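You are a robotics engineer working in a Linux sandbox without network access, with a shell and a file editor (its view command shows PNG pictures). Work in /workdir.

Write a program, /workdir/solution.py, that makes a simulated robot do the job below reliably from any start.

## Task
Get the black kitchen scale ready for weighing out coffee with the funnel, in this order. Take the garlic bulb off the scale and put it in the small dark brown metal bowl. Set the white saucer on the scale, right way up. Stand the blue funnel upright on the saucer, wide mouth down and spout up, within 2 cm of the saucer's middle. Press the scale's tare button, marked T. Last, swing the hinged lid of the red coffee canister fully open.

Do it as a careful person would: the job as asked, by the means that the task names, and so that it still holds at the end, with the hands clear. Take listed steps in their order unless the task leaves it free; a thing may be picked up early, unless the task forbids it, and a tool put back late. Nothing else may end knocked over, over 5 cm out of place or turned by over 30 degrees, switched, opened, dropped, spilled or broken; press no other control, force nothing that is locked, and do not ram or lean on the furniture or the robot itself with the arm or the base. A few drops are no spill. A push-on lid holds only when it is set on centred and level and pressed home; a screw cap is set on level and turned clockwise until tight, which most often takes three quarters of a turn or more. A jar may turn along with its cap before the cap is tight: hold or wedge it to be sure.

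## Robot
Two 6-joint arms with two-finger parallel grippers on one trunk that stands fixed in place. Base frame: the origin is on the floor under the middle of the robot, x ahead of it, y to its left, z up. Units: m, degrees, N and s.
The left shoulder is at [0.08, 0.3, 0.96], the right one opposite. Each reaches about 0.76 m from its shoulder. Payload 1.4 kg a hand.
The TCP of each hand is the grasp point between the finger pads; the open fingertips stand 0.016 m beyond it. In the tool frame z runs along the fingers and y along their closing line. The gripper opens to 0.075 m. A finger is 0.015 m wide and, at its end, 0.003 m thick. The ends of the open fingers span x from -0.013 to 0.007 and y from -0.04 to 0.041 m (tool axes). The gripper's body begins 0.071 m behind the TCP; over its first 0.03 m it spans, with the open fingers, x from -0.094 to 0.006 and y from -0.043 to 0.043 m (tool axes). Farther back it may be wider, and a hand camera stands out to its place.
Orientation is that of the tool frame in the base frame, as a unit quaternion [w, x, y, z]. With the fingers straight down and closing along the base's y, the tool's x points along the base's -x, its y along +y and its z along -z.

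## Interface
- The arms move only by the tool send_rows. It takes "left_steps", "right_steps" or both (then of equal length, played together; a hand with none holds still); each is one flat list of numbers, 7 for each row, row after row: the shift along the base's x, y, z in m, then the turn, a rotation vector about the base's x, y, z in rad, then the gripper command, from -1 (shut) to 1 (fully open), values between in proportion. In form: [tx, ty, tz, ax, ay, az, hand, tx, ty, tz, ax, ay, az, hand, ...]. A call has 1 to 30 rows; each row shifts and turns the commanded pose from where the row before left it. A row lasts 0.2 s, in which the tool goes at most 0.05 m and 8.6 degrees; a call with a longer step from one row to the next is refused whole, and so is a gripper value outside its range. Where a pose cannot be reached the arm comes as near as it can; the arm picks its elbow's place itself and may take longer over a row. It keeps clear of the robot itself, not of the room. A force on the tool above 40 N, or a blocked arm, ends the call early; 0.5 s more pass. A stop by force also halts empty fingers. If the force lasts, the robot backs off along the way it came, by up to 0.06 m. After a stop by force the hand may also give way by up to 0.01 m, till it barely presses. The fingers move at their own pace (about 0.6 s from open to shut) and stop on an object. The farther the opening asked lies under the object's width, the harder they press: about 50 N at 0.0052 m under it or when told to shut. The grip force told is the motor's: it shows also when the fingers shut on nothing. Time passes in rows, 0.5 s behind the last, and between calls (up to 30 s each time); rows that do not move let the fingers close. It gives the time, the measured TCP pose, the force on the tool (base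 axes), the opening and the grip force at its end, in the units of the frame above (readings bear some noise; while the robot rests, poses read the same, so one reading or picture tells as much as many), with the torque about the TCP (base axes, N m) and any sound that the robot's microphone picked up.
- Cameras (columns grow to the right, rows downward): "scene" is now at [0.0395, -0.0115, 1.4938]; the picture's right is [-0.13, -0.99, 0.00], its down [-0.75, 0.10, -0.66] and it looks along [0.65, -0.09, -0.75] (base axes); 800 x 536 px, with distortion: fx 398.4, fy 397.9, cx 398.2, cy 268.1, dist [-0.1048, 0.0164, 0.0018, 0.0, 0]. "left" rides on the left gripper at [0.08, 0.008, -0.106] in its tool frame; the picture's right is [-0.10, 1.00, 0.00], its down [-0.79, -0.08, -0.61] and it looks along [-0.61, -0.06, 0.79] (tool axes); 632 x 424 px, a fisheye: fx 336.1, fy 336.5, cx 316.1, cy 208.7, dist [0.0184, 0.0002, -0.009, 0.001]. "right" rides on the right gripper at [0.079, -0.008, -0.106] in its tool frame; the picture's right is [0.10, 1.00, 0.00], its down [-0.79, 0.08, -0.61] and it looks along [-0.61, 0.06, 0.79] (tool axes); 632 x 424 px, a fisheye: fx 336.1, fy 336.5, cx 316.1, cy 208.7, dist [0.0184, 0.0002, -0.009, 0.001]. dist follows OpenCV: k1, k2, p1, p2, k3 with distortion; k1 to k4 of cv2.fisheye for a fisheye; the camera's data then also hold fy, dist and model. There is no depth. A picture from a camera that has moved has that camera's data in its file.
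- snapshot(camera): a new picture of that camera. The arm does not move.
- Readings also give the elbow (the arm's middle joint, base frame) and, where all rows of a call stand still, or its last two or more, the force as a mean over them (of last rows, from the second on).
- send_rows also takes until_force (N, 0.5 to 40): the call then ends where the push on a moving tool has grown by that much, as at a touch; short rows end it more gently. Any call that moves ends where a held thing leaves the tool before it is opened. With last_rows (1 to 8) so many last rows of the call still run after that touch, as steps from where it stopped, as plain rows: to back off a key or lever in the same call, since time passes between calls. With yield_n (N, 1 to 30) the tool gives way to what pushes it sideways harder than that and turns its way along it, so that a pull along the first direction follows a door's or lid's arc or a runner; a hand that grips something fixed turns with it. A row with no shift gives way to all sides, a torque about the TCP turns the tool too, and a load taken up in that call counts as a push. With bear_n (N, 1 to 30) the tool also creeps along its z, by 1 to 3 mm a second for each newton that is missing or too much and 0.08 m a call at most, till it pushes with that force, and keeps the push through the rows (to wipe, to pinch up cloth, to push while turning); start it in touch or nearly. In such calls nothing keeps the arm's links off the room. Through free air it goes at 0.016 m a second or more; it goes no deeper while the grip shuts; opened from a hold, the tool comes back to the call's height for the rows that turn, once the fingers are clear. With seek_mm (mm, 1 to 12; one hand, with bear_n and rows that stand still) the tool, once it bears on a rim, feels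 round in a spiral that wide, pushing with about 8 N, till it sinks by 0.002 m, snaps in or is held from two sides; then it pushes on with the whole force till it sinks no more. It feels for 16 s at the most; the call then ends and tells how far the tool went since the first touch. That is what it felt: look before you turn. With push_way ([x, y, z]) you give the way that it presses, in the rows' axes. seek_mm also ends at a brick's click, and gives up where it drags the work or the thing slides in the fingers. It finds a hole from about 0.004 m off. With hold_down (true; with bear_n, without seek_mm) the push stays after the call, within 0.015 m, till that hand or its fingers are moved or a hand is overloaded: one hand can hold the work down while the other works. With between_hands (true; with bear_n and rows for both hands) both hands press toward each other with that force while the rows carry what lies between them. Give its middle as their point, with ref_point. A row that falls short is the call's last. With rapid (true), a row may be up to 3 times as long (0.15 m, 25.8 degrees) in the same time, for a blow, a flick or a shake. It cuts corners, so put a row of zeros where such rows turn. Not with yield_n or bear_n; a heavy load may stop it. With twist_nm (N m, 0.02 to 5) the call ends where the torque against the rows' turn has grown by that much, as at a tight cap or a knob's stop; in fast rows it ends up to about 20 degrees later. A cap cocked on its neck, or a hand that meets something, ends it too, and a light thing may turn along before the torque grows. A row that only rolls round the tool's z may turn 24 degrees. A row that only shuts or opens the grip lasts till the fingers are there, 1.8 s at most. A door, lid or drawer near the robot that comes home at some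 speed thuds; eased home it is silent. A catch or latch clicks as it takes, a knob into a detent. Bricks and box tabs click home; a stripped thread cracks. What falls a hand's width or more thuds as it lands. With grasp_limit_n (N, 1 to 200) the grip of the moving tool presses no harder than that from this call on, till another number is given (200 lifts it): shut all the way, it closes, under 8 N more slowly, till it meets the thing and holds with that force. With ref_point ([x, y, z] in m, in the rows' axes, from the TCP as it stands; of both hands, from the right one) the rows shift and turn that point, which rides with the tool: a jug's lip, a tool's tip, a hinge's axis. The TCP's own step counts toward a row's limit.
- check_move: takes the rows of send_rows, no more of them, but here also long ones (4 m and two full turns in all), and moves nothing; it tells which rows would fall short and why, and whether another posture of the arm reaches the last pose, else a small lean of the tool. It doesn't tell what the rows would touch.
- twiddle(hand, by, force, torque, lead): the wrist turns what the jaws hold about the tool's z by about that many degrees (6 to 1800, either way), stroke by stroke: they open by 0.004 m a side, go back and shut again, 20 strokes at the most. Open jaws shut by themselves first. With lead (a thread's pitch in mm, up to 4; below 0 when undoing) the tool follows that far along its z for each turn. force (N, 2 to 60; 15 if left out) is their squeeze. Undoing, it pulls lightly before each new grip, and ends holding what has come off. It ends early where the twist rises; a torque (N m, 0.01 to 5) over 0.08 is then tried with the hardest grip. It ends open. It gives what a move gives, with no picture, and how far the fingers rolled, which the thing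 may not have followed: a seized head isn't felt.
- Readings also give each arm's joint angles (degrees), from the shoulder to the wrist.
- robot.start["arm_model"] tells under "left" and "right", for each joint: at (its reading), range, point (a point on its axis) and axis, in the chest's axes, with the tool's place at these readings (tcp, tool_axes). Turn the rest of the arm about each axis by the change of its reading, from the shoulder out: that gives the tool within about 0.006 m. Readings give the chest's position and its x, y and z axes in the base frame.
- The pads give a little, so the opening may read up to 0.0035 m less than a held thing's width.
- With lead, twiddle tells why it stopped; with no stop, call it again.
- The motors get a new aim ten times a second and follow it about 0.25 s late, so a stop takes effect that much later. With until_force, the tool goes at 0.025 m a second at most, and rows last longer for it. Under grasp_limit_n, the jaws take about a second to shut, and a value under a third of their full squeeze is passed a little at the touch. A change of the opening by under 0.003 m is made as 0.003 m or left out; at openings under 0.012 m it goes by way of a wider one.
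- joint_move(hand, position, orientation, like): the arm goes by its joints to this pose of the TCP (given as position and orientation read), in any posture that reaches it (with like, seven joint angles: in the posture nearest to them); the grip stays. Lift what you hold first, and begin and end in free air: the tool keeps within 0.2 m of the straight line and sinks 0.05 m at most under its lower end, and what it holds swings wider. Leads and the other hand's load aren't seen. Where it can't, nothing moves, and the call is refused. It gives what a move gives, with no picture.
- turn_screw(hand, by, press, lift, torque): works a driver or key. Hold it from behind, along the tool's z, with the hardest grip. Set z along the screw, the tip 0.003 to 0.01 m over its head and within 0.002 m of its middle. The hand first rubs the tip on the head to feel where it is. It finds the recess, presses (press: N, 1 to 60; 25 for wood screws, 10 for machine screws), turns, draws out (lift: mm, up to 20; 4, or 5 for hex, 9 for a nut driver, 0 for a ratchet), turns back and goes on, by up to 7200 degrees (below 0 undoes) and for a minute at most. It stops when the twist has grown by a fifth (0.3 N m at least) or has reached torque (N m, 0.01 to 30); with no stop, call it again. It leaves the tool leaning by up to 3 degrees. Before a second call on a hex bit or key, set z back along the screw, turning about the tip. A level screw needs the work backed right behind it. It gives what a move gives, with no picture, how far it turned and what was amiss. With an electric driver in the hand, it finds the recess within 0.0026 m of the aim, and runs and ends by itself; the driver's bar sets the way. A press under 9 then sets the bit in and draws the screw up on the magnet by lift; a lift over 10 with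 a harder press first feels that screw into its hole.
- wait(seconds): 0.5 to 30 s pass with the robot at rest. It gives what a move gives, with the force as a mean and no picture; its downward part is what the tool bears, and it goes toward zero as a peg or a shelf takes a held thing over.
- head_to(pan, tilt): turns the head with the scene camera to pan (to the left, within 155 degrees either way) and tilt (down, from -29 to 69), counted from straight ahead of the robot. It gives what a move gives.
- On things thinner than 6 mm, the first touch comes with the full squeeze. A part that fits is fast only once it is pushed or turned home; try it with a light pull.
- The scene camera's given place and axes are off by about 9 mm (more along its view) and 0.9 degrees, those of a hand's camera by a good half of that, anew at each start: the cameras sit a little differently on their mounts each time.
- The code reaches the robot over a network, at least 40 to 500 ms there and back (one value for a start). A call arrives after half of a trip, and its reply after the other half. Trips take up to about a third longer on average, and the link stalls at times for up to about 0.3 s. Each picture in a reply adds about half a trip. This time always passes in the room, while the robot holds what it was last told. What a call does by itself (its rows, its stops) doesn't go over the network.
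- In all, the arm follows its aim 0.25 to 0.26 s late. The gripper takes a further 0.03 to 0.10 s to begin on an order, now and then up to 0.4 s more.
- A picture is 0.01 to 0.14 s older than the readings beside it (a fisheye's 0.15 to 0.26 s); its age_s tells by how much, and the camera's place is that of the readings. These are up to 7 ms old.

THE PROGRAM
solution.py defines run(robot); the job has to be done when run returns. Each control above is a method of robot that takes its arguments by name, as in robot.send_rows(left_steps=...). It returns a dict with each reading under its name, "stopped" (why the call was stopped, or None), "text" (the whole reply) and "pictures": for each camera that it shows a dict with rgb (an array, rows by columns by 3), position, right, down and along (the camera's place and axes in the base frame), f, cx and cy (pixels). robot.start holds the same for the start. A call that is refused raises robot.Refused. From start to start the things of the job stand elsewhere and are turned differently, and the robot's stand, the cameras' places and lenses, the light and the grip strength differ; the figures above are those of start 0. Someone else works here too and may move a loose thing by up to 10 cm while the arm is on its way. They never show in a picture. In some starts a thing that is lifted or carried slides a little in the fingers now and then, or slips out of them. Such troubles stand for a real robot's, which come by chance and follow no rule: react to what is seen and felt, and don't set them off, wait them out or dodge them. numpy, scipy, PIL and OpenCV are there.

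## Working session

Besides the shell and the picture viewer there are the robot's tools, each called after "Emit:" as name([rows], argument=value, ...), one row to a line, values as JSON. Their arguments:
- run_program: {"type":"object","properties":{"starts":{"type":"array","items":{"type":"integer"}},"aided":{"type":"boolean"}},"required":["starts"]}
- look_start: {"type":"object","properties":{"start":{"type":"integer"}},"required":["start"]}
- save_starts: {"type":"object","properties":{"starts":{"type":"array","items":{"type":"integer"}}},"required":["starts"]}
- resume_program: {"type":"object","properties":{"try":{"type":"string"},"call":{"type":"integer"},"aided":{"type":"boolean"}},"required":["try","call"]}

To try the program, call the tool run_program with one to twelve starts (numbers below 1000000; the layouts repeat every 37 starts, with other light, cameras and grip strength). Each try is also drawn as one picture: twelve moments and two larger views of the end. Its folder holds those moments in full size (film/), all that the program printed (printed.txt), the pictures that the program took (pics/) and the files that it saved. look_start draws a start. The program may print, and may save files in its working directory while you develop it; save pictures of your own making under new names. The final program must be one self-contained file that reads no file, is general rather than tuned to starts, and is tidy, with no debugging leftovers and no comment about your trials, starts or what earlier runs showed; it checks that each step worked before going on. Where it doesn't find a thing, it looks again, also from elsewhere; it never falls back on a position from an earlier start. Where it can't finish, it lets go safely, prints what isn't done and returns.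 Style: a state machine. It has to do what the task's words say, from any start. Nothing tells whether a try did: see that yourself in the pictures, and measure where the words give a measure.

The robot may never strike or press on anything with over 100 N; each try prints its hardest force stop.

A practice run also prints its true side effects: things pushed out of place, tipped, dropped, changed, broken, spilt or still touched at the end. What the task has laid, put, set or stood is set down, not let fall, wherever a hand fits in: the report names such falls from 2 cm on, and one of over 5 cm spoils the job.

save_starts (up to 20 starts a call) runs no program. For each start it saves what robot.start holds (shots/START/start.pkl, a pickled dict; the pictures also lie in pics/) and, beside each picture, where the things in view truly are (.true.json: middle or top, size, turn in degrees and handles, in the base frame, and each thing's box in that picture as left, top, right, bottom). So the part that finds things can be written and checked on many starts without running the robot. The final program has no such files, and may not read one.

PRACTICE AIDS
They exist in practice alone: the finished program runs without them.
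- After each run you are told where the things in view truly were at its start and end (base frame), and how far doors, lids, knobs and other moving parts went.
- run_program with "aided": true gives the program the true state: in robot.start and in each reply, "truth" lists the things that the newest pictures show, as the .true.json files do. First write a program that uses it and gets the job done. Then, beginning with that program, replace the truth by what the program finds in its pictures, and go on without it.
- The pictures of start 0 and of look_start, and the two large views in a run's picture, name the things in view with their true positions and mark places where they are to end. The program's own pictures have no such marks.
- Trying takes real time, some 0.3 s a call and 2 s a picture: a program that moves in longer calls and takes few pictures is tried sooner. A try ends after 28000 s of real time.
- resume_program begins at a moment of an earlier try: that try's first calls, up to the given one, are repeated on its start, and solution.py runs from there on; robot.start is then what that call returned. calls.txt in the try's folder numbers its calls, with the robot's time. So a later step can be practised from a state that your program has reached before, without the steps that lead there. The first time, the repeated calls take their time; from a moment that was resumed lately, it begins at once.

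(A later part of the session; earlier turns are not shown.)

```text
truly, at the end (base frame, m): garlic middle [0.508, -0.19, 0.924], turned 0.0 degrees; copper bowl middle [0.509, -0.189, 0.93], turned -70.0 degrees; saucer middle [0.597, -0.008, 0.929], turned -44.0 degrees; funnel middle [0.605, -0.018, 1.0], turned -55.0 degrees; kitchen scale tare button middle [0.494, -0.055, 0.919], slid to -0.0 (shut 0.0, open 0.002); coffee canister lid middle [0.715, 0.197, 1.03], turned to 105.0 degrees (shut 0.0, open 105.0); silicone pot grip middle [0.35, -0.542, 1.051], turned -90.0 degrees; oven function knob middle [0.391, -0.577, 1.18], turned to 0.0 degrees (shut 0.0, open 120.0); silicone pot grip middle [0.35, -0.626, 1.051], turned -90.0 degrees; front right gas knob middle [0.56, 0.55, 0.919], turned to 0.0 degrees (shut 0.0, open 180.0); strainer middle [0.6, -0.423, 1.291], turned -90.0 degrees; coffee canister middle [0.66, 0.202, 0.942], turned -96.0 degrees
truly, parts that move: kitchen scale tare button slides from 0 (shut) to 2 (open) mm: -0 at the start, -0 to 2 on the way, -0 at the end; coffee canister lid turns from 0 (shut) to 105 (open) degrees: -0 at the start, -0 to 105 on the way, 105 at the end; front right gas knob turns from 0 (shut) to 180 (open) degrees: 0 at the start, 0 to 0 on the way, 0 at the end; utensil unit top drawer slides from 0 (shut) to 430 (open) mm: 0 at the start, 0 to 0 on the way, 0 at the end; back right gas knob turns from 0 (shut) to 180 (open) degrees: 0 at the start, 0 to 0 on the way, 0 at the end; oven function knob turns from 0 (shut) to 120 (open) degrees: 0 at the start, 0 to 0 on the way, 0 at the end; kettle whistle turns from 0 (shut) to 70 (open) degrees: -0 at the start, -0 to -0 on the way, -0 at the end
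The scale is ready and the canister is open.

start 2031: the program ran to its end; ended at 561 s after 403 calls; force stops 0; side effects: none; picture: runs/043_start2031/film.png
truly, at the start (base frame, m): garlic middle [0.626, -0.036, 0.936], turned 106.0 degrees; copper bowl middle [0.484, -0.216, 0.93], turned -171.0 degrees; saucer middle [0.484, 0.25, 0.911], turned -90.0 degrees; kitchen scale pan top [0.598, 0.0, 0.918], turned -90.0 degrees; funnel middle [0.658, -0.207, 0.962], turned -90.0 degrees; kitchen scale tare button middle [0.494, -0.055, 0.919], slid to -0.0 (shut 0.0, open 0.002); coffee canister lid middle [0.658, 0.2, 0.989], turned to -0.0 degrees (shut 0.0, open 105.0); silicone pot grip middle [0.35, -0.542, 1.051], turned -90.0 degrees; front right gas knob middle [0.56, 0.55, 0.919], turned to 0.0 degrees (shut 0.0, open 180.0); coffee canister middle [0.66, 0.2, 0.942], turned -90.0 degrees; silicone pot grip middle [0.35, -0.626, 1.051], turned -90.0 degrees; matches box middle [0.68, -0.34, 0.915], turned -90.0 degrees; utensil unit top drawer middle [0.644, -0.215, 0.719], slid to 0.0 (shut 0.0, open 0.43); back right gas knob middle [0.56, 0.613, 0.919], turned to 0.0 degrees (shut 0.0, open 180.0); kitchen scale middle [0.58, 0.0, 0.909], turned -90.0 degrees; oven function knob middle [0.391, -0.577, 1.18], turned to 0.0 degrees (shut 0.0, open 120.0)
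truly, at the end (base frame, m): garlic middle [0.46, -0.305, 0.924], turned 84.0 degrees; copper bowl middle [0.463, -0.311, 0.93], turned -170.0 degrees; saucer middle [0.597, -0.004, 0.929], turned -104.0 degrees; kitchen scale pan top [0.598, 0.0, 0.918], turned -90.0 degrees; funnel middle [0.603, -0.014, 1.0], turned -70.0 degrees; kitchen scale tare button middle [0.494, -0.055, 0.919], slid to -0.0 (shut 0.0, open 0.002); coffee canister lid middle [0.711, 0.193, 1.03], turned to 105.0 degrees (shut 0.0, open 105.0); silicone pot grip middle [0.35, -0.542, 1.051], turned -90.0 degrees; silicone pot grip middle [0.35, -0.626, 1.051], turned -90.0 degrees; oven function knob middle [0.391, -0.577, 1.18], turned to 0.0 degrees (shut 0.0, open 120.0); front right gas knob middle [0.56, 0.55, 0.919], turned to 0.0 degrees (shut 0.0, open 180.0); strainer middle [0.6, -0.423, 1.291], turned -90.0 degrees; coffee canister middle [0.656, 0.199, 0.942], turned -96.0 degrees
truly, parts that move: kitchen scale tare button slides from 0 (shut) to 2 (open) mm: -0 at the start, -0 to 2 on the way, -0 at the end; coffee canister lid turns from 0 (shut) to 105 (open) degrees: -0 at the start, -0 to 105 on the way, 105 at the end; front right gas knob turns from 0 (shut) to 180 (open) degrees: 0 at the start, 0 to 0 on the way, 0 at the end; utensil unit top drawer slides from 0 (shut) to 430 (open) mm: 0 at the start, 0 to 0 on the way, 0 at the end; back right gas knob turns from 0 (shut) to 180 (open) degrees: 0 at the start, 0 to 0 on the way, 0 at the end; oven function knob turns from 0 (shut) to 120 (open) degrees: 0 at the start, 0 to 0 on the way, 0 at the end; back middle gas knob turns from 0 (shut) to 180 (open) degrees: 0 at the start, 0 to 0 on the way, 0 at the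 end; kettle whistle turns from 0 (shut) to 70 (open) degrees: -0 at the start, -0 to -0 on the way, -0 at the end
Setback: the bowl is not where it was.
The scale is ready and the canister is open.

start 2032: the program ran to its end; ended at 506 s after 372 calls; force stops 0; side effects: none; picture: runs/043_start2032/film.png
truly, at the start (base frame, m): garlic middle [0.579, -0.007, 0.936], turned -141.0 degrees; copper bowl middle [0.549, -0.215, 0.93], turned -94.0 degrees; saucer middle [0.561, 0.247, 0.911], turned 79.0 degrees; kitchen scale pan top [0.648, 0.0, 0.918], turned -90.0 degrees; funnel middle [0.721, -0.18, 0.962], turned -90.0 degrees; kitchen scale tare button middle [0.544, -0.055, 0.919], slid to -0.0 (shut 0.0, open 0.002); coffee canister lid middle [0.708, 0.2, 0.989], turned to -0.0 degrees (shut 0.0, open 105.0); silicone pot grip middle [0.4, -0.542, 1.051], turned -90.0 degrees; front right gas knob middle [0.61, 0.55, 0.919], turned to 0.0 degrees (shut 0.0, open 180.0); coffee canister middle [0.71, 0.2, 0.942], turned -90.0 degrees; matches box middle [0.73, -0.34, 0.915], turned -90.0 degrees; utensil unit top drawer middle [0.694, -0.215, 0.719], slid to 0.0 (shut 0.0, open 0.43); kitchen scale middle [0.63, 0.0, 0.909], turned -90.0 degrees; back right gas knob middle [0.61, 0.613, 0.919], turned to 0.0 degrees (shut 0.0, open 180.0); back middle gas knob middle [0.61, 0.675, 0.919], turned to 0.0 degrees (shut 0.0, open 180.0)
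truly, at the end (base frame, m): garlic middle [0.527, -0.274, 0.916], turned 124.0 degrees; copper bowl middle [0.528, -0.276, 0.93], turned -93.0 degrees; saucer middle [0.647, -0.003, 0.929], turned 60.0 degrees; funnel middle [0.65, -0.015, 1.0], turned -75.0 degrees; kitchen scale tare button middle [0.544, -0.055, 0.919], slid to -0.0 (shut 0.0, open 0.002); coffee canister lid middle [0.761, 0.202, 1.03], turned to 105.0 degrees (shut 0.0, open 105.0); silicone pot grip middle [0.4, -0.542, 1.051], turned -90.0 degrees; silicone pot grip middle [0.4, -0.626, 1.051], turned -90.0 degrees; oven function knob middle [0.441, -0.577, 1.18], turned to 0.0 degrees (shut 0.0, open 120.0)
truly, parts that move: kitchen scale tare button slides from 0 (shut) to 2 (open) mm: -0 at the start, -0 to 2 on the way, -0 at the end; coffee canister lid turns from 0 (shut) to 105 (open) degrees: -0 at the start, -0 to 105 on the way, 105 at the end; front right gas knob turns from 0 (shut) to 180 (open) degrees: 0 at the start, 0 to 0 on the way, 0 at the end; utensil unit top drawer slides from 0 (shut) to 430 (open) mm: 0 at the start, 0 to 0 on the way, 0 at the end; back right gas knob turns from 0 (shut) to 180 (open) degrees: 0 at the start, 0 to 0 on the way, 0 at the end; back middle gas knob turns from 0 (shut) to 180 (open) degrees: 0 at the start, 0 to 0 on the way, 0 at the end; oven function knob turns from 0 (shut) to 120 (open) degrees: 0 at the start, 0 to 0 on the way, 0 at the end; utensil unit second drawer slides from 0 (shut) to 430 (open) mm: 0 at the start, 0 to 0 on the way, 0 at the end
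Setback: the bowl is not where it was.
Setback: the right arm was stopped: stopped in row 12 (right hand): the held thing left the tool; the commanded pose is now the measured one.
The scale is ready and the canister is open.

start 2033: the program ran to its end; ended at 428 s after 333 calls; force stops 0; side effects: none; picture: runs/043_start2033/film.png
truly, at the start (base frame, m): garlic middle [0.535, 0.025, 0.936], turned 75.0 degrees; copper bowl middle [0.499, -0.178, 0.93], turned 78.0 degrees; saucer middle [0.534, 0.232, 0.911], turned 177.0 degrees; kitchen scale pan top [0.598, 0.05, 0.918], turned -90.0 degrees; funnel middle [0.643, -0.175, 0.962], turned -90.0 degrees; kitchen scale tare button middle [0.494, -0.005, 0.919], slid to -0.0 (shut 0.0, open 0.002); coffee canister lid middle [0.658, 0.25, 0.989], turned to -0.0 degrees (shut 0.0, open 105.0); coffee canister middle [0.66, 0.25, 0.942], turned -90.0 degrees; kitchen scale middle [0.58, 0.05, 0.909], turned -90.0 degrees; matches box middle [0.68, -0.29, 0.915], turned -90.0 degrees; printed tea towel middle [0.35, -0.682, 0.968], its own corners [[0.34, -0.624, 0.824], [0.345, -0.733, 0.823], [0.353, -0.736, 0.862], [0.359, -0.625, 0.859]], 6% lying open; front right gas knob middle [0.56, 0.6, 0.919], turned to 0.0 degrees (shut 0.0, open 180.0); utensil unit top drawer middle [0.644, -0.165, 0.719], slid to 0.0 (shut 0.0, open 0.43); oven door middle [0.408, -0.697, 0.888], turned to -0.0 degrees (shut 0.0, open 88.0); back right gas knob middle [0.56, 0.663, 0.919], turned to 0.0 degrees (shut 0.0, open 180.0)
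truly, at the end (base frame, m): garlic middle [0.501, -0.178, 0.924], turned 44.0 degrees; copper bowl middle [0.499, -0.179, 0.93], turned 78.0 degrees; saucer middle [0.598, 0.045, 0.929], turned 162.0 degrees; kitchen scale pan top [0.598, 0.05, 0.918], turned -90.0 degrees; funnel middle [0.598, 0.034, 1.001], turned -90.0 degrees; kitchen scale tare button middle [0.494, -0.005, 0.919], slid to -0.0 (shut 0.0, open 0.002); coffee canister lid middle [0.714, 0.25, 1.03], turned to 105.0 degrees (shut 0.0, open 105.0); silicone pot grip middle [0.35, -0.492, 1.051], turned -90.0 degrees; silicone pot grip middle [0.35, -0.575, 1.051], turned -90.0 degrees; oven function knob middle [0.391, -0.527, 1.18], turned to 0.0 degrees (shut 0.0, open 120.0); printed tea towel middle [0.35, -0.682, 0.968], its own corners [[0.34, -0.624, 0.824], [0.345, -0.733, 0.823], [0.353, -0.736, 0.862], [0.359, -0.625, 0.859]], 6% lying open; strainer middle [0.6, -0.373, 1.291], turned -90.0 degrees; coffee canister middle [0.659, 0.25, 0.942], turned -90.0 degrees; kitchen scale middle [0.58, 0.05, 0.909], turned -90.0 degrees
truly, parts that move: kitchen scale tare button slides from 0 (shut) to 2 (open) mm: -0 at the start, -0 to 2 on the way, -0 at the end; coffee canister lid turns from 0 (shut) to 105 (open) degrees: -0 at the start, -0 to 105 on the way, 105 at the end; front right gas knob turns from 0 (shut) to 180 (open) degrees: 0 at the start, 0 to 0 on the way, 0 at the end; utensil unit top drawer slides from 0 (shut) to 430 (open) mm: 0 at the start, 0 to 0 on the way, 0 at the end; oven door turns from 0 (shut) to 88 (open) degrees: -0 at the start, -0 to -0 on the way, -0 at the end; back right gas knob turns from 0 (shut) to 180 (open) degrees: 0 at the start, 0 to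 0 on the way, 0 at the end; oven function knob turns from 0 (shut) to 120 (open) degrees: 0 at the start, 0 to 0 on the way, 0 at the end; utensil unit second drawer slides from 0 (shut) to 430 (open) mm: 0 at the start, 0 to 0 on the way, 0 at the end
The scale is ready and the canister is open.

start 2034: the program ran to its end; ended at 422 s after 341 calls; force stops 0; side effects: none; picture: runs/043_start2034/film.png
truly, at the start (base frame, m): garlic middle [0.535, 0.004, 0.936], turned -7.0 degrees; copper bowl middle [0.46, -0.263, 0.93], turned 77.0 degrees; saucer middle [0.516, 0.268, 0.911], turned -23.0 degrees; kitchen scale pan top [0.598, 0.05, 0.918], turned -90.0 degrees; funnel middle [0.63, -0.156, 0.962], turned -90.0 degrees; kitchen scale tare button middle [0.494, -0.005, 0.919], slid to -0.0 (shut 0.0, open 0.002); coffee canister lid middle [0.658, 0.25, 0.989], turned to -0.0 degrees (shut 0.0, open 105.0); silicone pot grip middle [0.35, -0.492, 1.051], turned -90.0 degrees; silicone pot grip middle [0.35, -0.575, 1.051], turned -90.0 degrees; coffee canister middle [0.66, 0.25, 0.942], turned -90.0 degrees; kitchen scale middle [0.58, 0.05, 0.909], turned -90.0 degrees; matches box middle [0.68, -0.29, 0.915], turned -90.0 degrees; oven function knob middle [0.391, -0.527, 1.18], turned to 0.0 degrees (shut 0.0, open 120.0); printed tea towel middle [0.35, -0.682, 0.968], its own corners [[0.34, -0.624, 0.824], [0.345, -0.733, 0.823], [0.353, -0.736, 0.862], [0.359, -0.625, 0.859]], 6% lying open; front right gas knob middle [0.56, 0.6, 0.919], turned to 0.0 degrees (shut 0.0, open 180.0); utensil unit top drawer middle [0.644, -0.165, 0.719], slid to 0.0 (shut 0.0, open 0.43)
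truly, at the end (base frame, m): garlic middle [0.467, -0.264, 0.924], turned -36.0 degrees; copper bowl middle [0.46, -0.263, 0.93], turned 77.0 degrees; saucer middle [0.598, 0.047, 0.929], turned -43.0 degrees; funnel middle [0.602, 0.037, 1.001], turned -72.0 degrees; kitchen scale tare button middle [0.494, -0.005, 0.919], slid to -0.0 (shut 0.0, open 0.002); coffee canister lid middle [0.716, 0.242, 1.03], turned to 105.0 degrees (shut 0.0, open 105.0); silicone pot grip middle [0.35, -0.492, 1.051], turned -90.0 degrees; silicone pot grip middle [0.35, -0.575, 1.051], turned -90.0 degrees; oven function knob middle [0.391, -0.527, 1.18], turned to 0.0 degrees (shut 0.0, open 120.0); printed tea towel middle [0.35, -0.682, 0.968], its own corners [[0.34, -0.624, 0.824], [0.345, -0.733, 0.823], [0.353, -0.736, 0.862], [0.359, -0.625, 0.859]], 6% lying open; strainer middle [0.6, -0.373, 1.291], turned -90.0 degrees; coffee canister middle [0.662, 0.247, 0.942], turned -95.0 degrees; kitchen scale middle [0.58, 0.05, 0.909], turned -90.0 degrees
truly, parts that move: kitchen scale tare button slides from 0 (shut) to 2 (open) mm: -0 at the start, -0 to 2 on the way, -0 at the end; coffee canister lid turns from 0 (shut) to 105 (open) degrees: -0 at the start, -0 to 105 on the way, 105 at the end; oven function knob turns from 0 (shut) to 120 (open) degrees: 0 at the start, 0 to 0 on the way, 0 at the end; front right gas knob turns from 0 (shut) to 180 (open) degrees: 0 at the start, 0 to 0 on the way, 0 at the end; utensil unit top drawer slides from 0 (shut) to 430 (open) mm: 0 at the start, 0 to 0 on the way, 0 at the end; oven door turns from 0 (shut) to 88 (open) degrees: -0 at the start, -0 to -0 on the way, -0 at the end; back right gas knob turns from 0 (shut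) to 180 (open) degrees: 0 at the start, 0 to 0 on the way, 0 at the end; kettle whistle turns from 0 (shut) to 70 (open) degrees: -0 at the start, -0 to -0 on the way, -0 at the end
The scale is ready and the canister is open.

start 2035: the program ran to its end; ended at 615 s after 381 calls; force stops 0; side effects: none; picture: runs/043_start2035/film.png
truly, at the start (base frame, m): garlic middle [0.637, 0.076, 0.936], turned -56.0 degrees; copper bowl middle [0.524, -0.221, 0.93], turned 85.0 degrees; saucer middle [0.51, 0.262, 0.911], turned -78.0 degrees; kitchen scale pan top [0.648, 0.05, 0.918], turned -90.0 degrees; funnel middle [0.729, -0.134, 0.962], turned -90.0 degrees; kitchen scale tare button middle [0.544, -0.005, 0.919], slid to -0.0 (shut 0.0, open 0.002); coffee canister lid middle [0.708, 0.25, 0.989], turned to -0.0 degrees (shut 0.0, open 105.0); silicone pot grip middle [0.4, -0.492, 1.051], turned -90.0 degrees; printed tea towel middle [0.4, -0.682, 0.968], its own corners [[0.39, -0.624, 0.824], [0.395, -0.733, 0.823], [0.403, -0.736, 0.862], [0.409, -0.625, 0.859]], 6% lying open; coffee canister middle [0.71, 0.25, 0.942], turned -90.0 degrees; kitchen scale middle [0.63, 0.05, 0.909], turned -90.0 degrees; front right gas knob middle [0.61, 0.6, 0.919], turned to 0.0 degrees (shut 0.0, open 180.0); matches box middle [0.73, -0.29, 0.915], turned -90.0 degrees; oven door middle [0.458, -0.697, 0.888], turned to -0.0 degrees (shut 0.0, open 88.0); utensil unit top drawer middle [0.694, -0.165, 0.719], slid to 0.0 (shut 0.0, open 0.43)
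truly, at the end (base frame, m): garlic middle [0.528, -0.224, 0.924], turned -81.0 degrees; copper bowl middle [0.524, -0.221, 0.93], turned 85.0 degrees; saucer middle [0.648, 0.049, 0.929], turned -96.0 degrees; kitchen scale pan top [0.648, 0.05, 0.918], turned -90.0 degrees; funnel middle [0.654, 0.039, 1.0], turned -64.0 degrees; kitchen scale tare button middle [0.544, -0.005, 0.919], slid to -0.0 (shut 0.0, open 0.002); coffee canister lid middle [0.765, 0.246, 1.03], turned to 105.0 degrees (shut 0.0, open 105.0); silicone pot grip middle [0.4, -0.492, 1.051], turned -90.0 degrees; silicone pot grip middle [0.4, -0.575, 1.051], turned -90.0 degrees; oven function knob middle [0.441, -0.527, 1.18], turned to 0.0 degrees (shut 0.0, open 120.0); printed tea towel middle [0.4, -0.682, 0.968], its own corners [[0.39, -0.624, 0.824], [0.395, -0.733, 0.823], [0.403, -0.736, 0.862], [0.409, -0.625, 0.859]], 6% lying open
truly, parts that move: kitchen scale tare button slides from 0 (shut) to 2 (open) mm: -0 at the start, -0 to 2 on the way, -0 at the end; coffee canister lid turns from 0 (shut) to 105 (open) degrees: -0 at the start, -0 to 105 on the way, 105 at the end; front right gas knob turns from 0 (shut) to 180 (open) degrees: 0 at the start, 0 to 0 on the way, 0 at the end; oven door turns from 0 (shut) to 88 (open) degrees: -0 at the start, -0 to -0 on the way, -0 at the end; utensil unit top drawer slides from 0 (shut) to 430 (open) mm: 0 at the start, 0 to 0 on the way, 0 at the end; oven function knob turns from 0 (shut) to 120 (open) degrees: 0 at the start, 0 to 0 on the way, 0 at the end; back right gas knob turns from 0 (shut) to 180 (open) degrees: 0 at the start, 0 to 0 on the way, 0 at the end; kettle whistle turns from 0 (shut) to 70 (open) degrees: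 -0 at the start, -0 to -0 on the way, -0 at the end
The scale is ready and the canister is open.
```

```bash
cd /workdir; md5sum solution.py dev/core.py; awk '{print $1,$2,$4}' runs/043_start2024/calls.txt | tr '\n' ';'; ls runs/043_start2024/pics | grep png | tr '\n' ' '
```

```text
be38e5c0fd22c804712b22405760324b  solution.py
be38e5c0fd22c804712b22405760324b  dev/core.py
1 2.4 send_rows;2 4.8 send_rows;3 6.0 head_to;4 7.0 wait;5 7.1 snapshot;6 11.7 snapshot;7 16.2 send_rows;8 17.3 wait;9 17.4 snapshot;10 19.3 send_rows;11 20.4 wait;12 20.5 snapshot;13 22.5 send_rows;14 23.5 wait;15 23.6 snapshot;16 24.0 snapshot;17 25.7 send_rows;18 26.7 send_rows;19 27.5 send_rows;20 28.5 send_rows;21 29.6 wait;22 29.7 snapshot;23 30.1 snapshot;24 31.6 send_rows;25 32.6 send_rows;26 33.6 send_rows;27 34.6 send_rows;28 37.8 send_rows;29 38.8 wait;30 38.9 snapshot;31 40.6 send_rows;32 41.7 wait;33 41.8 snapshot;34 47.2 send_rows;35 48.3 wait;36 48.4 snapshot;37 48.9 snapshot;38 50.9 wait;39 54.8 wait;40 58.5 wait;41 62.2 wait;42 65.8 wait;43 69.5 wait;44 73.1 wait;45 77.0 wait;46 80.6 wait;47 84.2 wait;48 87.9 wait;49 91.6 wait;50 95.2 wait;51 98.8 wait;52 102.4 wait;53 106.1 wait;54 109.8 wait;55 113.3 wait;56 116.8 wait;57 120.3 wait;58 125.7 wait;59 127.2 wait;60 130.0 send_rows;000_left.png 000_right.png 000_scene.png 006_scene.png 007_right.png 011_right.png 014_right.png 018_right.png 019_scene.png 026_right.png 027_scene.png 035_right.png 038_right.png 042_right.png 043_scene.png 
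```

View /workdir/runs/043_start2024/film.png

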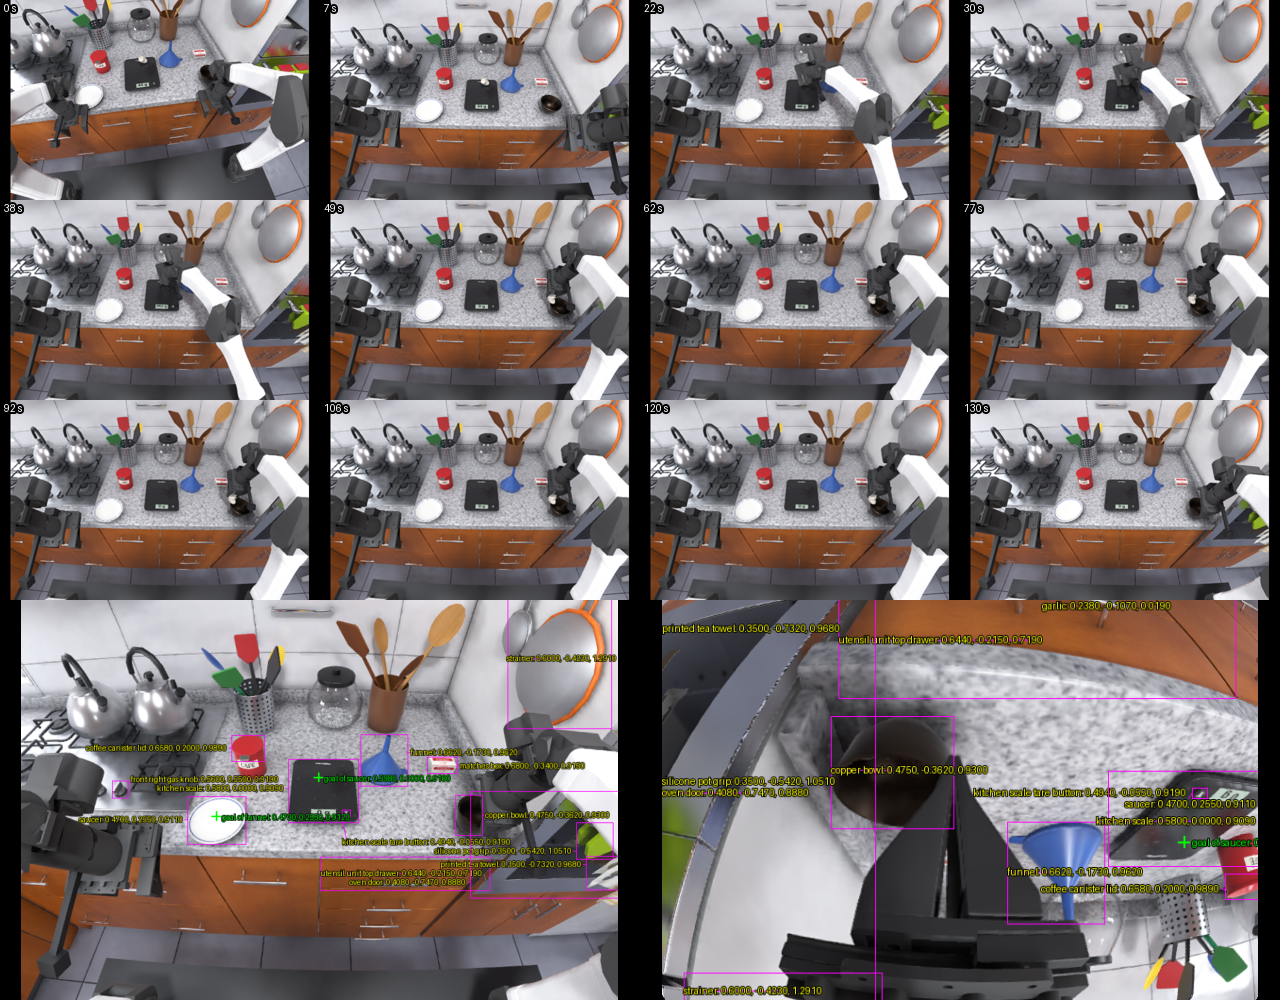

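```bash
cd /workdir; ls; ls dev src runs | head -150; md5sum solution.py dev/core.py; wc -l src/*
```

```text
dev
pics
runs
shots
solution.py
src
src_old
start0
summ.py
dev:
__pycache__
after.txt
before.txt
build.sh
cam.py
core.py
dbg.sh
devjob.py
ends.py
errs.pkl
exp_all1.py
fit.py
kin.py
lint.py
loc.pkl
loc2.pkl
mm.py
mo.py
mont.py
rec13.pkl
resume.txt
rp.py
sol_dev.py
sol_drop.py
sol_garlic.py
sol_rel.py
sol_v1.py
sol_v2.py
sol_v3.py
sol_v4.py
sub.py
sum.sh
t1.py
t10.py
t11.py
t12.py
t13.py
t14.py
t15.py
t16.py
t17.py
t18.py
t19.py
t2.py
t20.py
t21.py
t22.py
t23.py
t24.py
t25.py
t26.py
t27.py
t27b.py
t28.py
t29.py
t3.py
t30.py
t31.py
t32.py
t4.py
t40.py
t41.py
t42.py
t43.py
t44.py
t45.py
t46.py
t47.py
t48.py
t49.out
t49.py
t5.py
t50.py
t51.py
t6.py
t7.py
t8.py
t9.py
tune.py
viz.py
w0.pkl
xlib.py

runs:
003_start0
004_start0
004_start1
004_start4
005_start0
005_start1
006_start0
007_start0
008_start1
009_start1
010_start1
011_start1
012_start2
012_start38
012_start7
013_start7
014_start7
015_start2
016_start2
017_start2
018_start1
018_start19
018_start3
018_start38
018_start7
019_start16
020_start16
020_start20
020_start8
021_start1
022_start1
023_start0
023_start2
023_start7
024_start15
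024_start19
024_start22
024_start23
024_start29
024_start3
024_start7
024_start8
025_start42
025_start43
025_start46
025_start47
025_start48
025_start49
025_start50
025_start51
025_start56
025_start71
026_start1
026_start4
026_start5
026_start6
026_start9
027_start16
027_start17
027_start18
027_start20
027_start21
027_start24
027_start25
027_start26
be38e5c0fd22c804712b22405760324b  solution.py
be38e5c0fd22c804712b22405760324b  dev/core.py
  280 src/p1_geometry.py
  163 src/p2_camera.py
  390 src/p3_world.py
  188 src/p4_motion.py
  661 src/p5_job.py
 1682 total
```

```bash
cd /workdir; cat src/p4_motion.py
```

```text
# ---------------------------------------------------------------- moving

PRECISION = 0.0017


class Setback(Exception):
    """Something did not go as planned; the state machine looks again and goes on from there."""


def between(start, goal, shift, angle):
    """Poses from `start` to `goal`, each at most this shift and angle from the one before."""
    step = start.step_to(goal)
    n = int(max(np.linalg.norm(step[:3]) / shift, np.linalg.norm(step[3:]) / angle)) + 1
    return [start.stepped(step * k / n) for k in range(1, n + 1)]


class Arm:
    """Plans and makes one arm's moves. All poses are true poses of the tool."""

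    def __init__(self, side, world, call):
        self.side, self.world, self.call = side, world, call
        self.chain = world.chains[side]
        self.opening = min(world.opening(side), FULL_OPENING)
        self.commanded = world.told_tool(side)
        self.way_out = None

    @property
    def tool(self):
        return self.world.tool(self.side)

    def heading_to(self, point, roll=0.0):
        """The heading at which the wrist is straight when the tool is at this point."""
        x, y = (point - self.chain.points[0])[:2]
        offset = np.linalg.norm(np.cross(self.chain.tool.p - self.chain.points[5],
                                         self.chain.axes[5]))
        return np.arctan2(y, x) - np.arcsin(np.clip(offset * np.sin(roll) / np.hypot(x, y), -1, 1))

    def posture(self, pose, near, leeway):
        """Joint angles for a pose, or None. With `leeway` 1 they leave room for corrections."""
        if near is None:
            x, y = (pose.p - self.chain.points[0])[:2]
            roll = -roll_of(pose.R) if tilt_of(pose.R) > 8 * DEG else 0.0
            near = np.array([-np.arctan2(y, x), 0.3, 1.9, 0.0, np.pi / 2, roll])
        _, angles, miss = self.world.command_for(self.side, pose, near)
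        _, _, elbow, pitch, yaw, _ = angles / DEG
        easy = (10 + 19 * leeway < elbow < 172 - 9 * leeway and abs(pitch) < 88 - 6 * leeway
                and abs(yaw - 90) < 75 - 20 * leeway)
        return angles if miss < 0.001 and easy else None

    def clearance(self, poses, opening, spare=(), near=None, leeway=0):
        """How far the arm and what it holds keep off the counter and the things at each of the
        poses. None if one of them is out of reach."""
        world, held = self.world, self.world.held_by(self.side)
        bodies = [(parts, pose) for _, parts, pose in world.hand(self.side, opening)]
        if held and held not in spare:
            bodies.append((SHAPES[held], self.tool.inverse() @ world.pose(held)))
        skin = np.vstack([pose(part.skin) for parts, pose in bodies for part in parts
                          if isinstance(part, Solid)])
        obstacles = [(SHAPES[name], world.pose(name)) for name in world.places
                     if WHOLE.get(name, name) not in (held, *spare)]
        gaps = []
        for pose in poses:
            near = self.posture(pose, near, leeway)
            if near is None:
                return None
            forearm = self.chain.frames(near)[2](self.chain.links[2].skin)
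            points = np.vstack([pose(skin), forearm])
            gaps.append(min([points[:, 2].min() - COUNTER]
                            + [part.gap(place.local(points)) for parts, place in obstacles
                               for part in parts if isinstance(part, Solid)]))
        return np.array(gaps)

    def fits(self, poses, opening, spare=(), margin=0.002, leeway=1):
        gaps = self.clearance(poses, opening, spare, leeway=leeway)
        return gaps is not None and gaps.min() > margin

    def route(self, goal, margin):
        """The shortest of some detours to a pose that keeps clear of everything."""
        start = self.tool
        back = [unit((self.chain.points[0] - pose.p) * [1, 1, 0]) for pose in (start, goal)]
        middle = start.stepped(start.step_to(goal) / 2)
        across = unit(np.cross(goal.p - start.p, UP))
        ways = []
        for up in (0.0, 0.02, 0.04, 0.07, 0.11, 0.16):
            ways += [[middle.shifted(up * UP + aside * across)]
                     for aside in (0.0, 0.03, -0.03, 0.06, -0.06)]
            ways += [[start.shifted(up * UP + away * back[0]),
                      goal.shifted(up * UP + away * back[1])] for away in (0.0, 0.05, 0.1)]

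        def cost(way):
            corners = np.array([pose.p for pose in (start, *way, goal)])
            return np.linalg.norm(np.diff(corners, axis=0), axis=1).sum() + corners[:, 2].max()

        best, best_way = -np.inf, None
        for way in sorted(ways, key=cost):
            corners = [start, *way, goal]
            poses = [pose for a, b in zip(corners, corners[1:])
                     for pose in between(a, b, 0.025, 10 * DEG)]
            gaps = self.clearance(poses, self.opening, near=self.world.angles(self.side))
            if gaps is None:
                continue
            to_end = np.array([min(np.linalg.norm(pose.p - end.p) for end in (start, goal))
                               for pose in poses])
            spare = (gaps - np.minimum(margin, 0.25 * to_end)).min()
            if spare > 0:
                return corners[1:]
            if spare > best:
                best, best_way = spare, corners[1:]
        if best < -0.7 * margin:
            raise Setback(f"the {self.side} arm has no free way")
        return best_way

    def send(self, steps, **options):
        """Play steps of the commanded pose, with the opening last asked for."""
        grip = 2 * self.opening / FULL_OPENING - 1
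        for first in range(0, len(steps), 30):
            rows = steps[first:first + 30]
            flat = [float(number) for step in rows for number in (*step, grip)]
            reply = self.call("send_rows", **{self.side + "_steps": flat}, **options)
            if reply["stopped"] or "out of reach" in reply["text"]:
                self.commanded = self.world.told_tool(self.side)
                if reply["stopped"]:
                    raise Setback(f"the {self.side} arm was stopped: {reply['stopped']}")
                break
            for step in rows:
                self.commanded = self.commanded.stepped(step)
        return reply

    def glide(self, *goals, pace=0.03, relax=False):
        """Go through poses in straight lines. The command keeps its lead over the soft arm,
        which makes up for friction and load; with `relax` it gives that lead up."""
        at = self.commanded if relax else self.world.told_tool(self.side)
        angles, steps = self.world.angles(self.side), []
        for goal in goals:
            told, angles, _ = self.world.command_for(self.side, goal, angles)
            for pose in between(at, told, pace, 7 * DEG):
                steps.append(at.step_to(pose))
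                at = pose
        return self.send(steps + [np.zeros(6)])

    def lead(self):
        return self.commanded.p - self.world.told_tool(self.side).p

    def miss(self, goal):
        step = self.tool.step_to(goal)
        return max(np.linalg.norm(step[:3]), 0.06 * np.linalg.norm(step[3:]))

    def settle(self, goal, tolerance=PRECISION, pace=0.01):
        """Go to a pose and correct what the joints' friction leaves over."""
        for _ in range(4):
            if self.miss(goal) < tolerance or np.linalg.norm(self.lead()) > 0.025:
                break
            self.glide(goal, pace=pace)

    def travel(self, goal, pace=0.03, margin=0.015):
        self.glide(*self.route(goal, margin), pace=pace, relax=not self.world.held_by(self.side))
        if self.miss(goal) > 0.05:
            raise Setback(f"the {self.side} arm has not got where it was sent")

    def ease(self):
        """Stop pushing."""
        if np.linalg.norm(self.lead()) > 0.012:
            self.glide(self.tool, pace=0.01, relax=True)

    def withdraw(self, shift=None):
        """Back out of where the fingers have reached in."""
        shift, self.way_out = self.way_out if shift is None else shift, None
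        if shift is not None:
            self.glide(self.tool.shifted(shift), pace=0.01, relax=True)

    def grip(self, opening, force=200):
        self.opening = float(np.clip(opening, 0, FULL_OPENING))
        self.send([np.zeros(6)] * 2, grasp_limit_n=force)

    def park(self):
        foot = self.chain.points[0]
        rest = Pose([foot[0] + 0.17, foot[1], COUNTER + 0.15], attitude(0, 22 * DEG))
        tool = self.tool
        if tool.p[2] < COUNTER:
            self.glide(Pose([*tool.p[:2] - [0.01, 0], COUNTER + 0.09], tool.R), rest)
        elif self.miss(rest) > 0.03:
            self.travel(rest)
        if np.linalg.norm(self.lead()) > 0.02:
            self.commanded = self.world.told_tool(self.side)
        if self.opening < FULL_OPENING:
            self.grip(FULL_OPENING)
```

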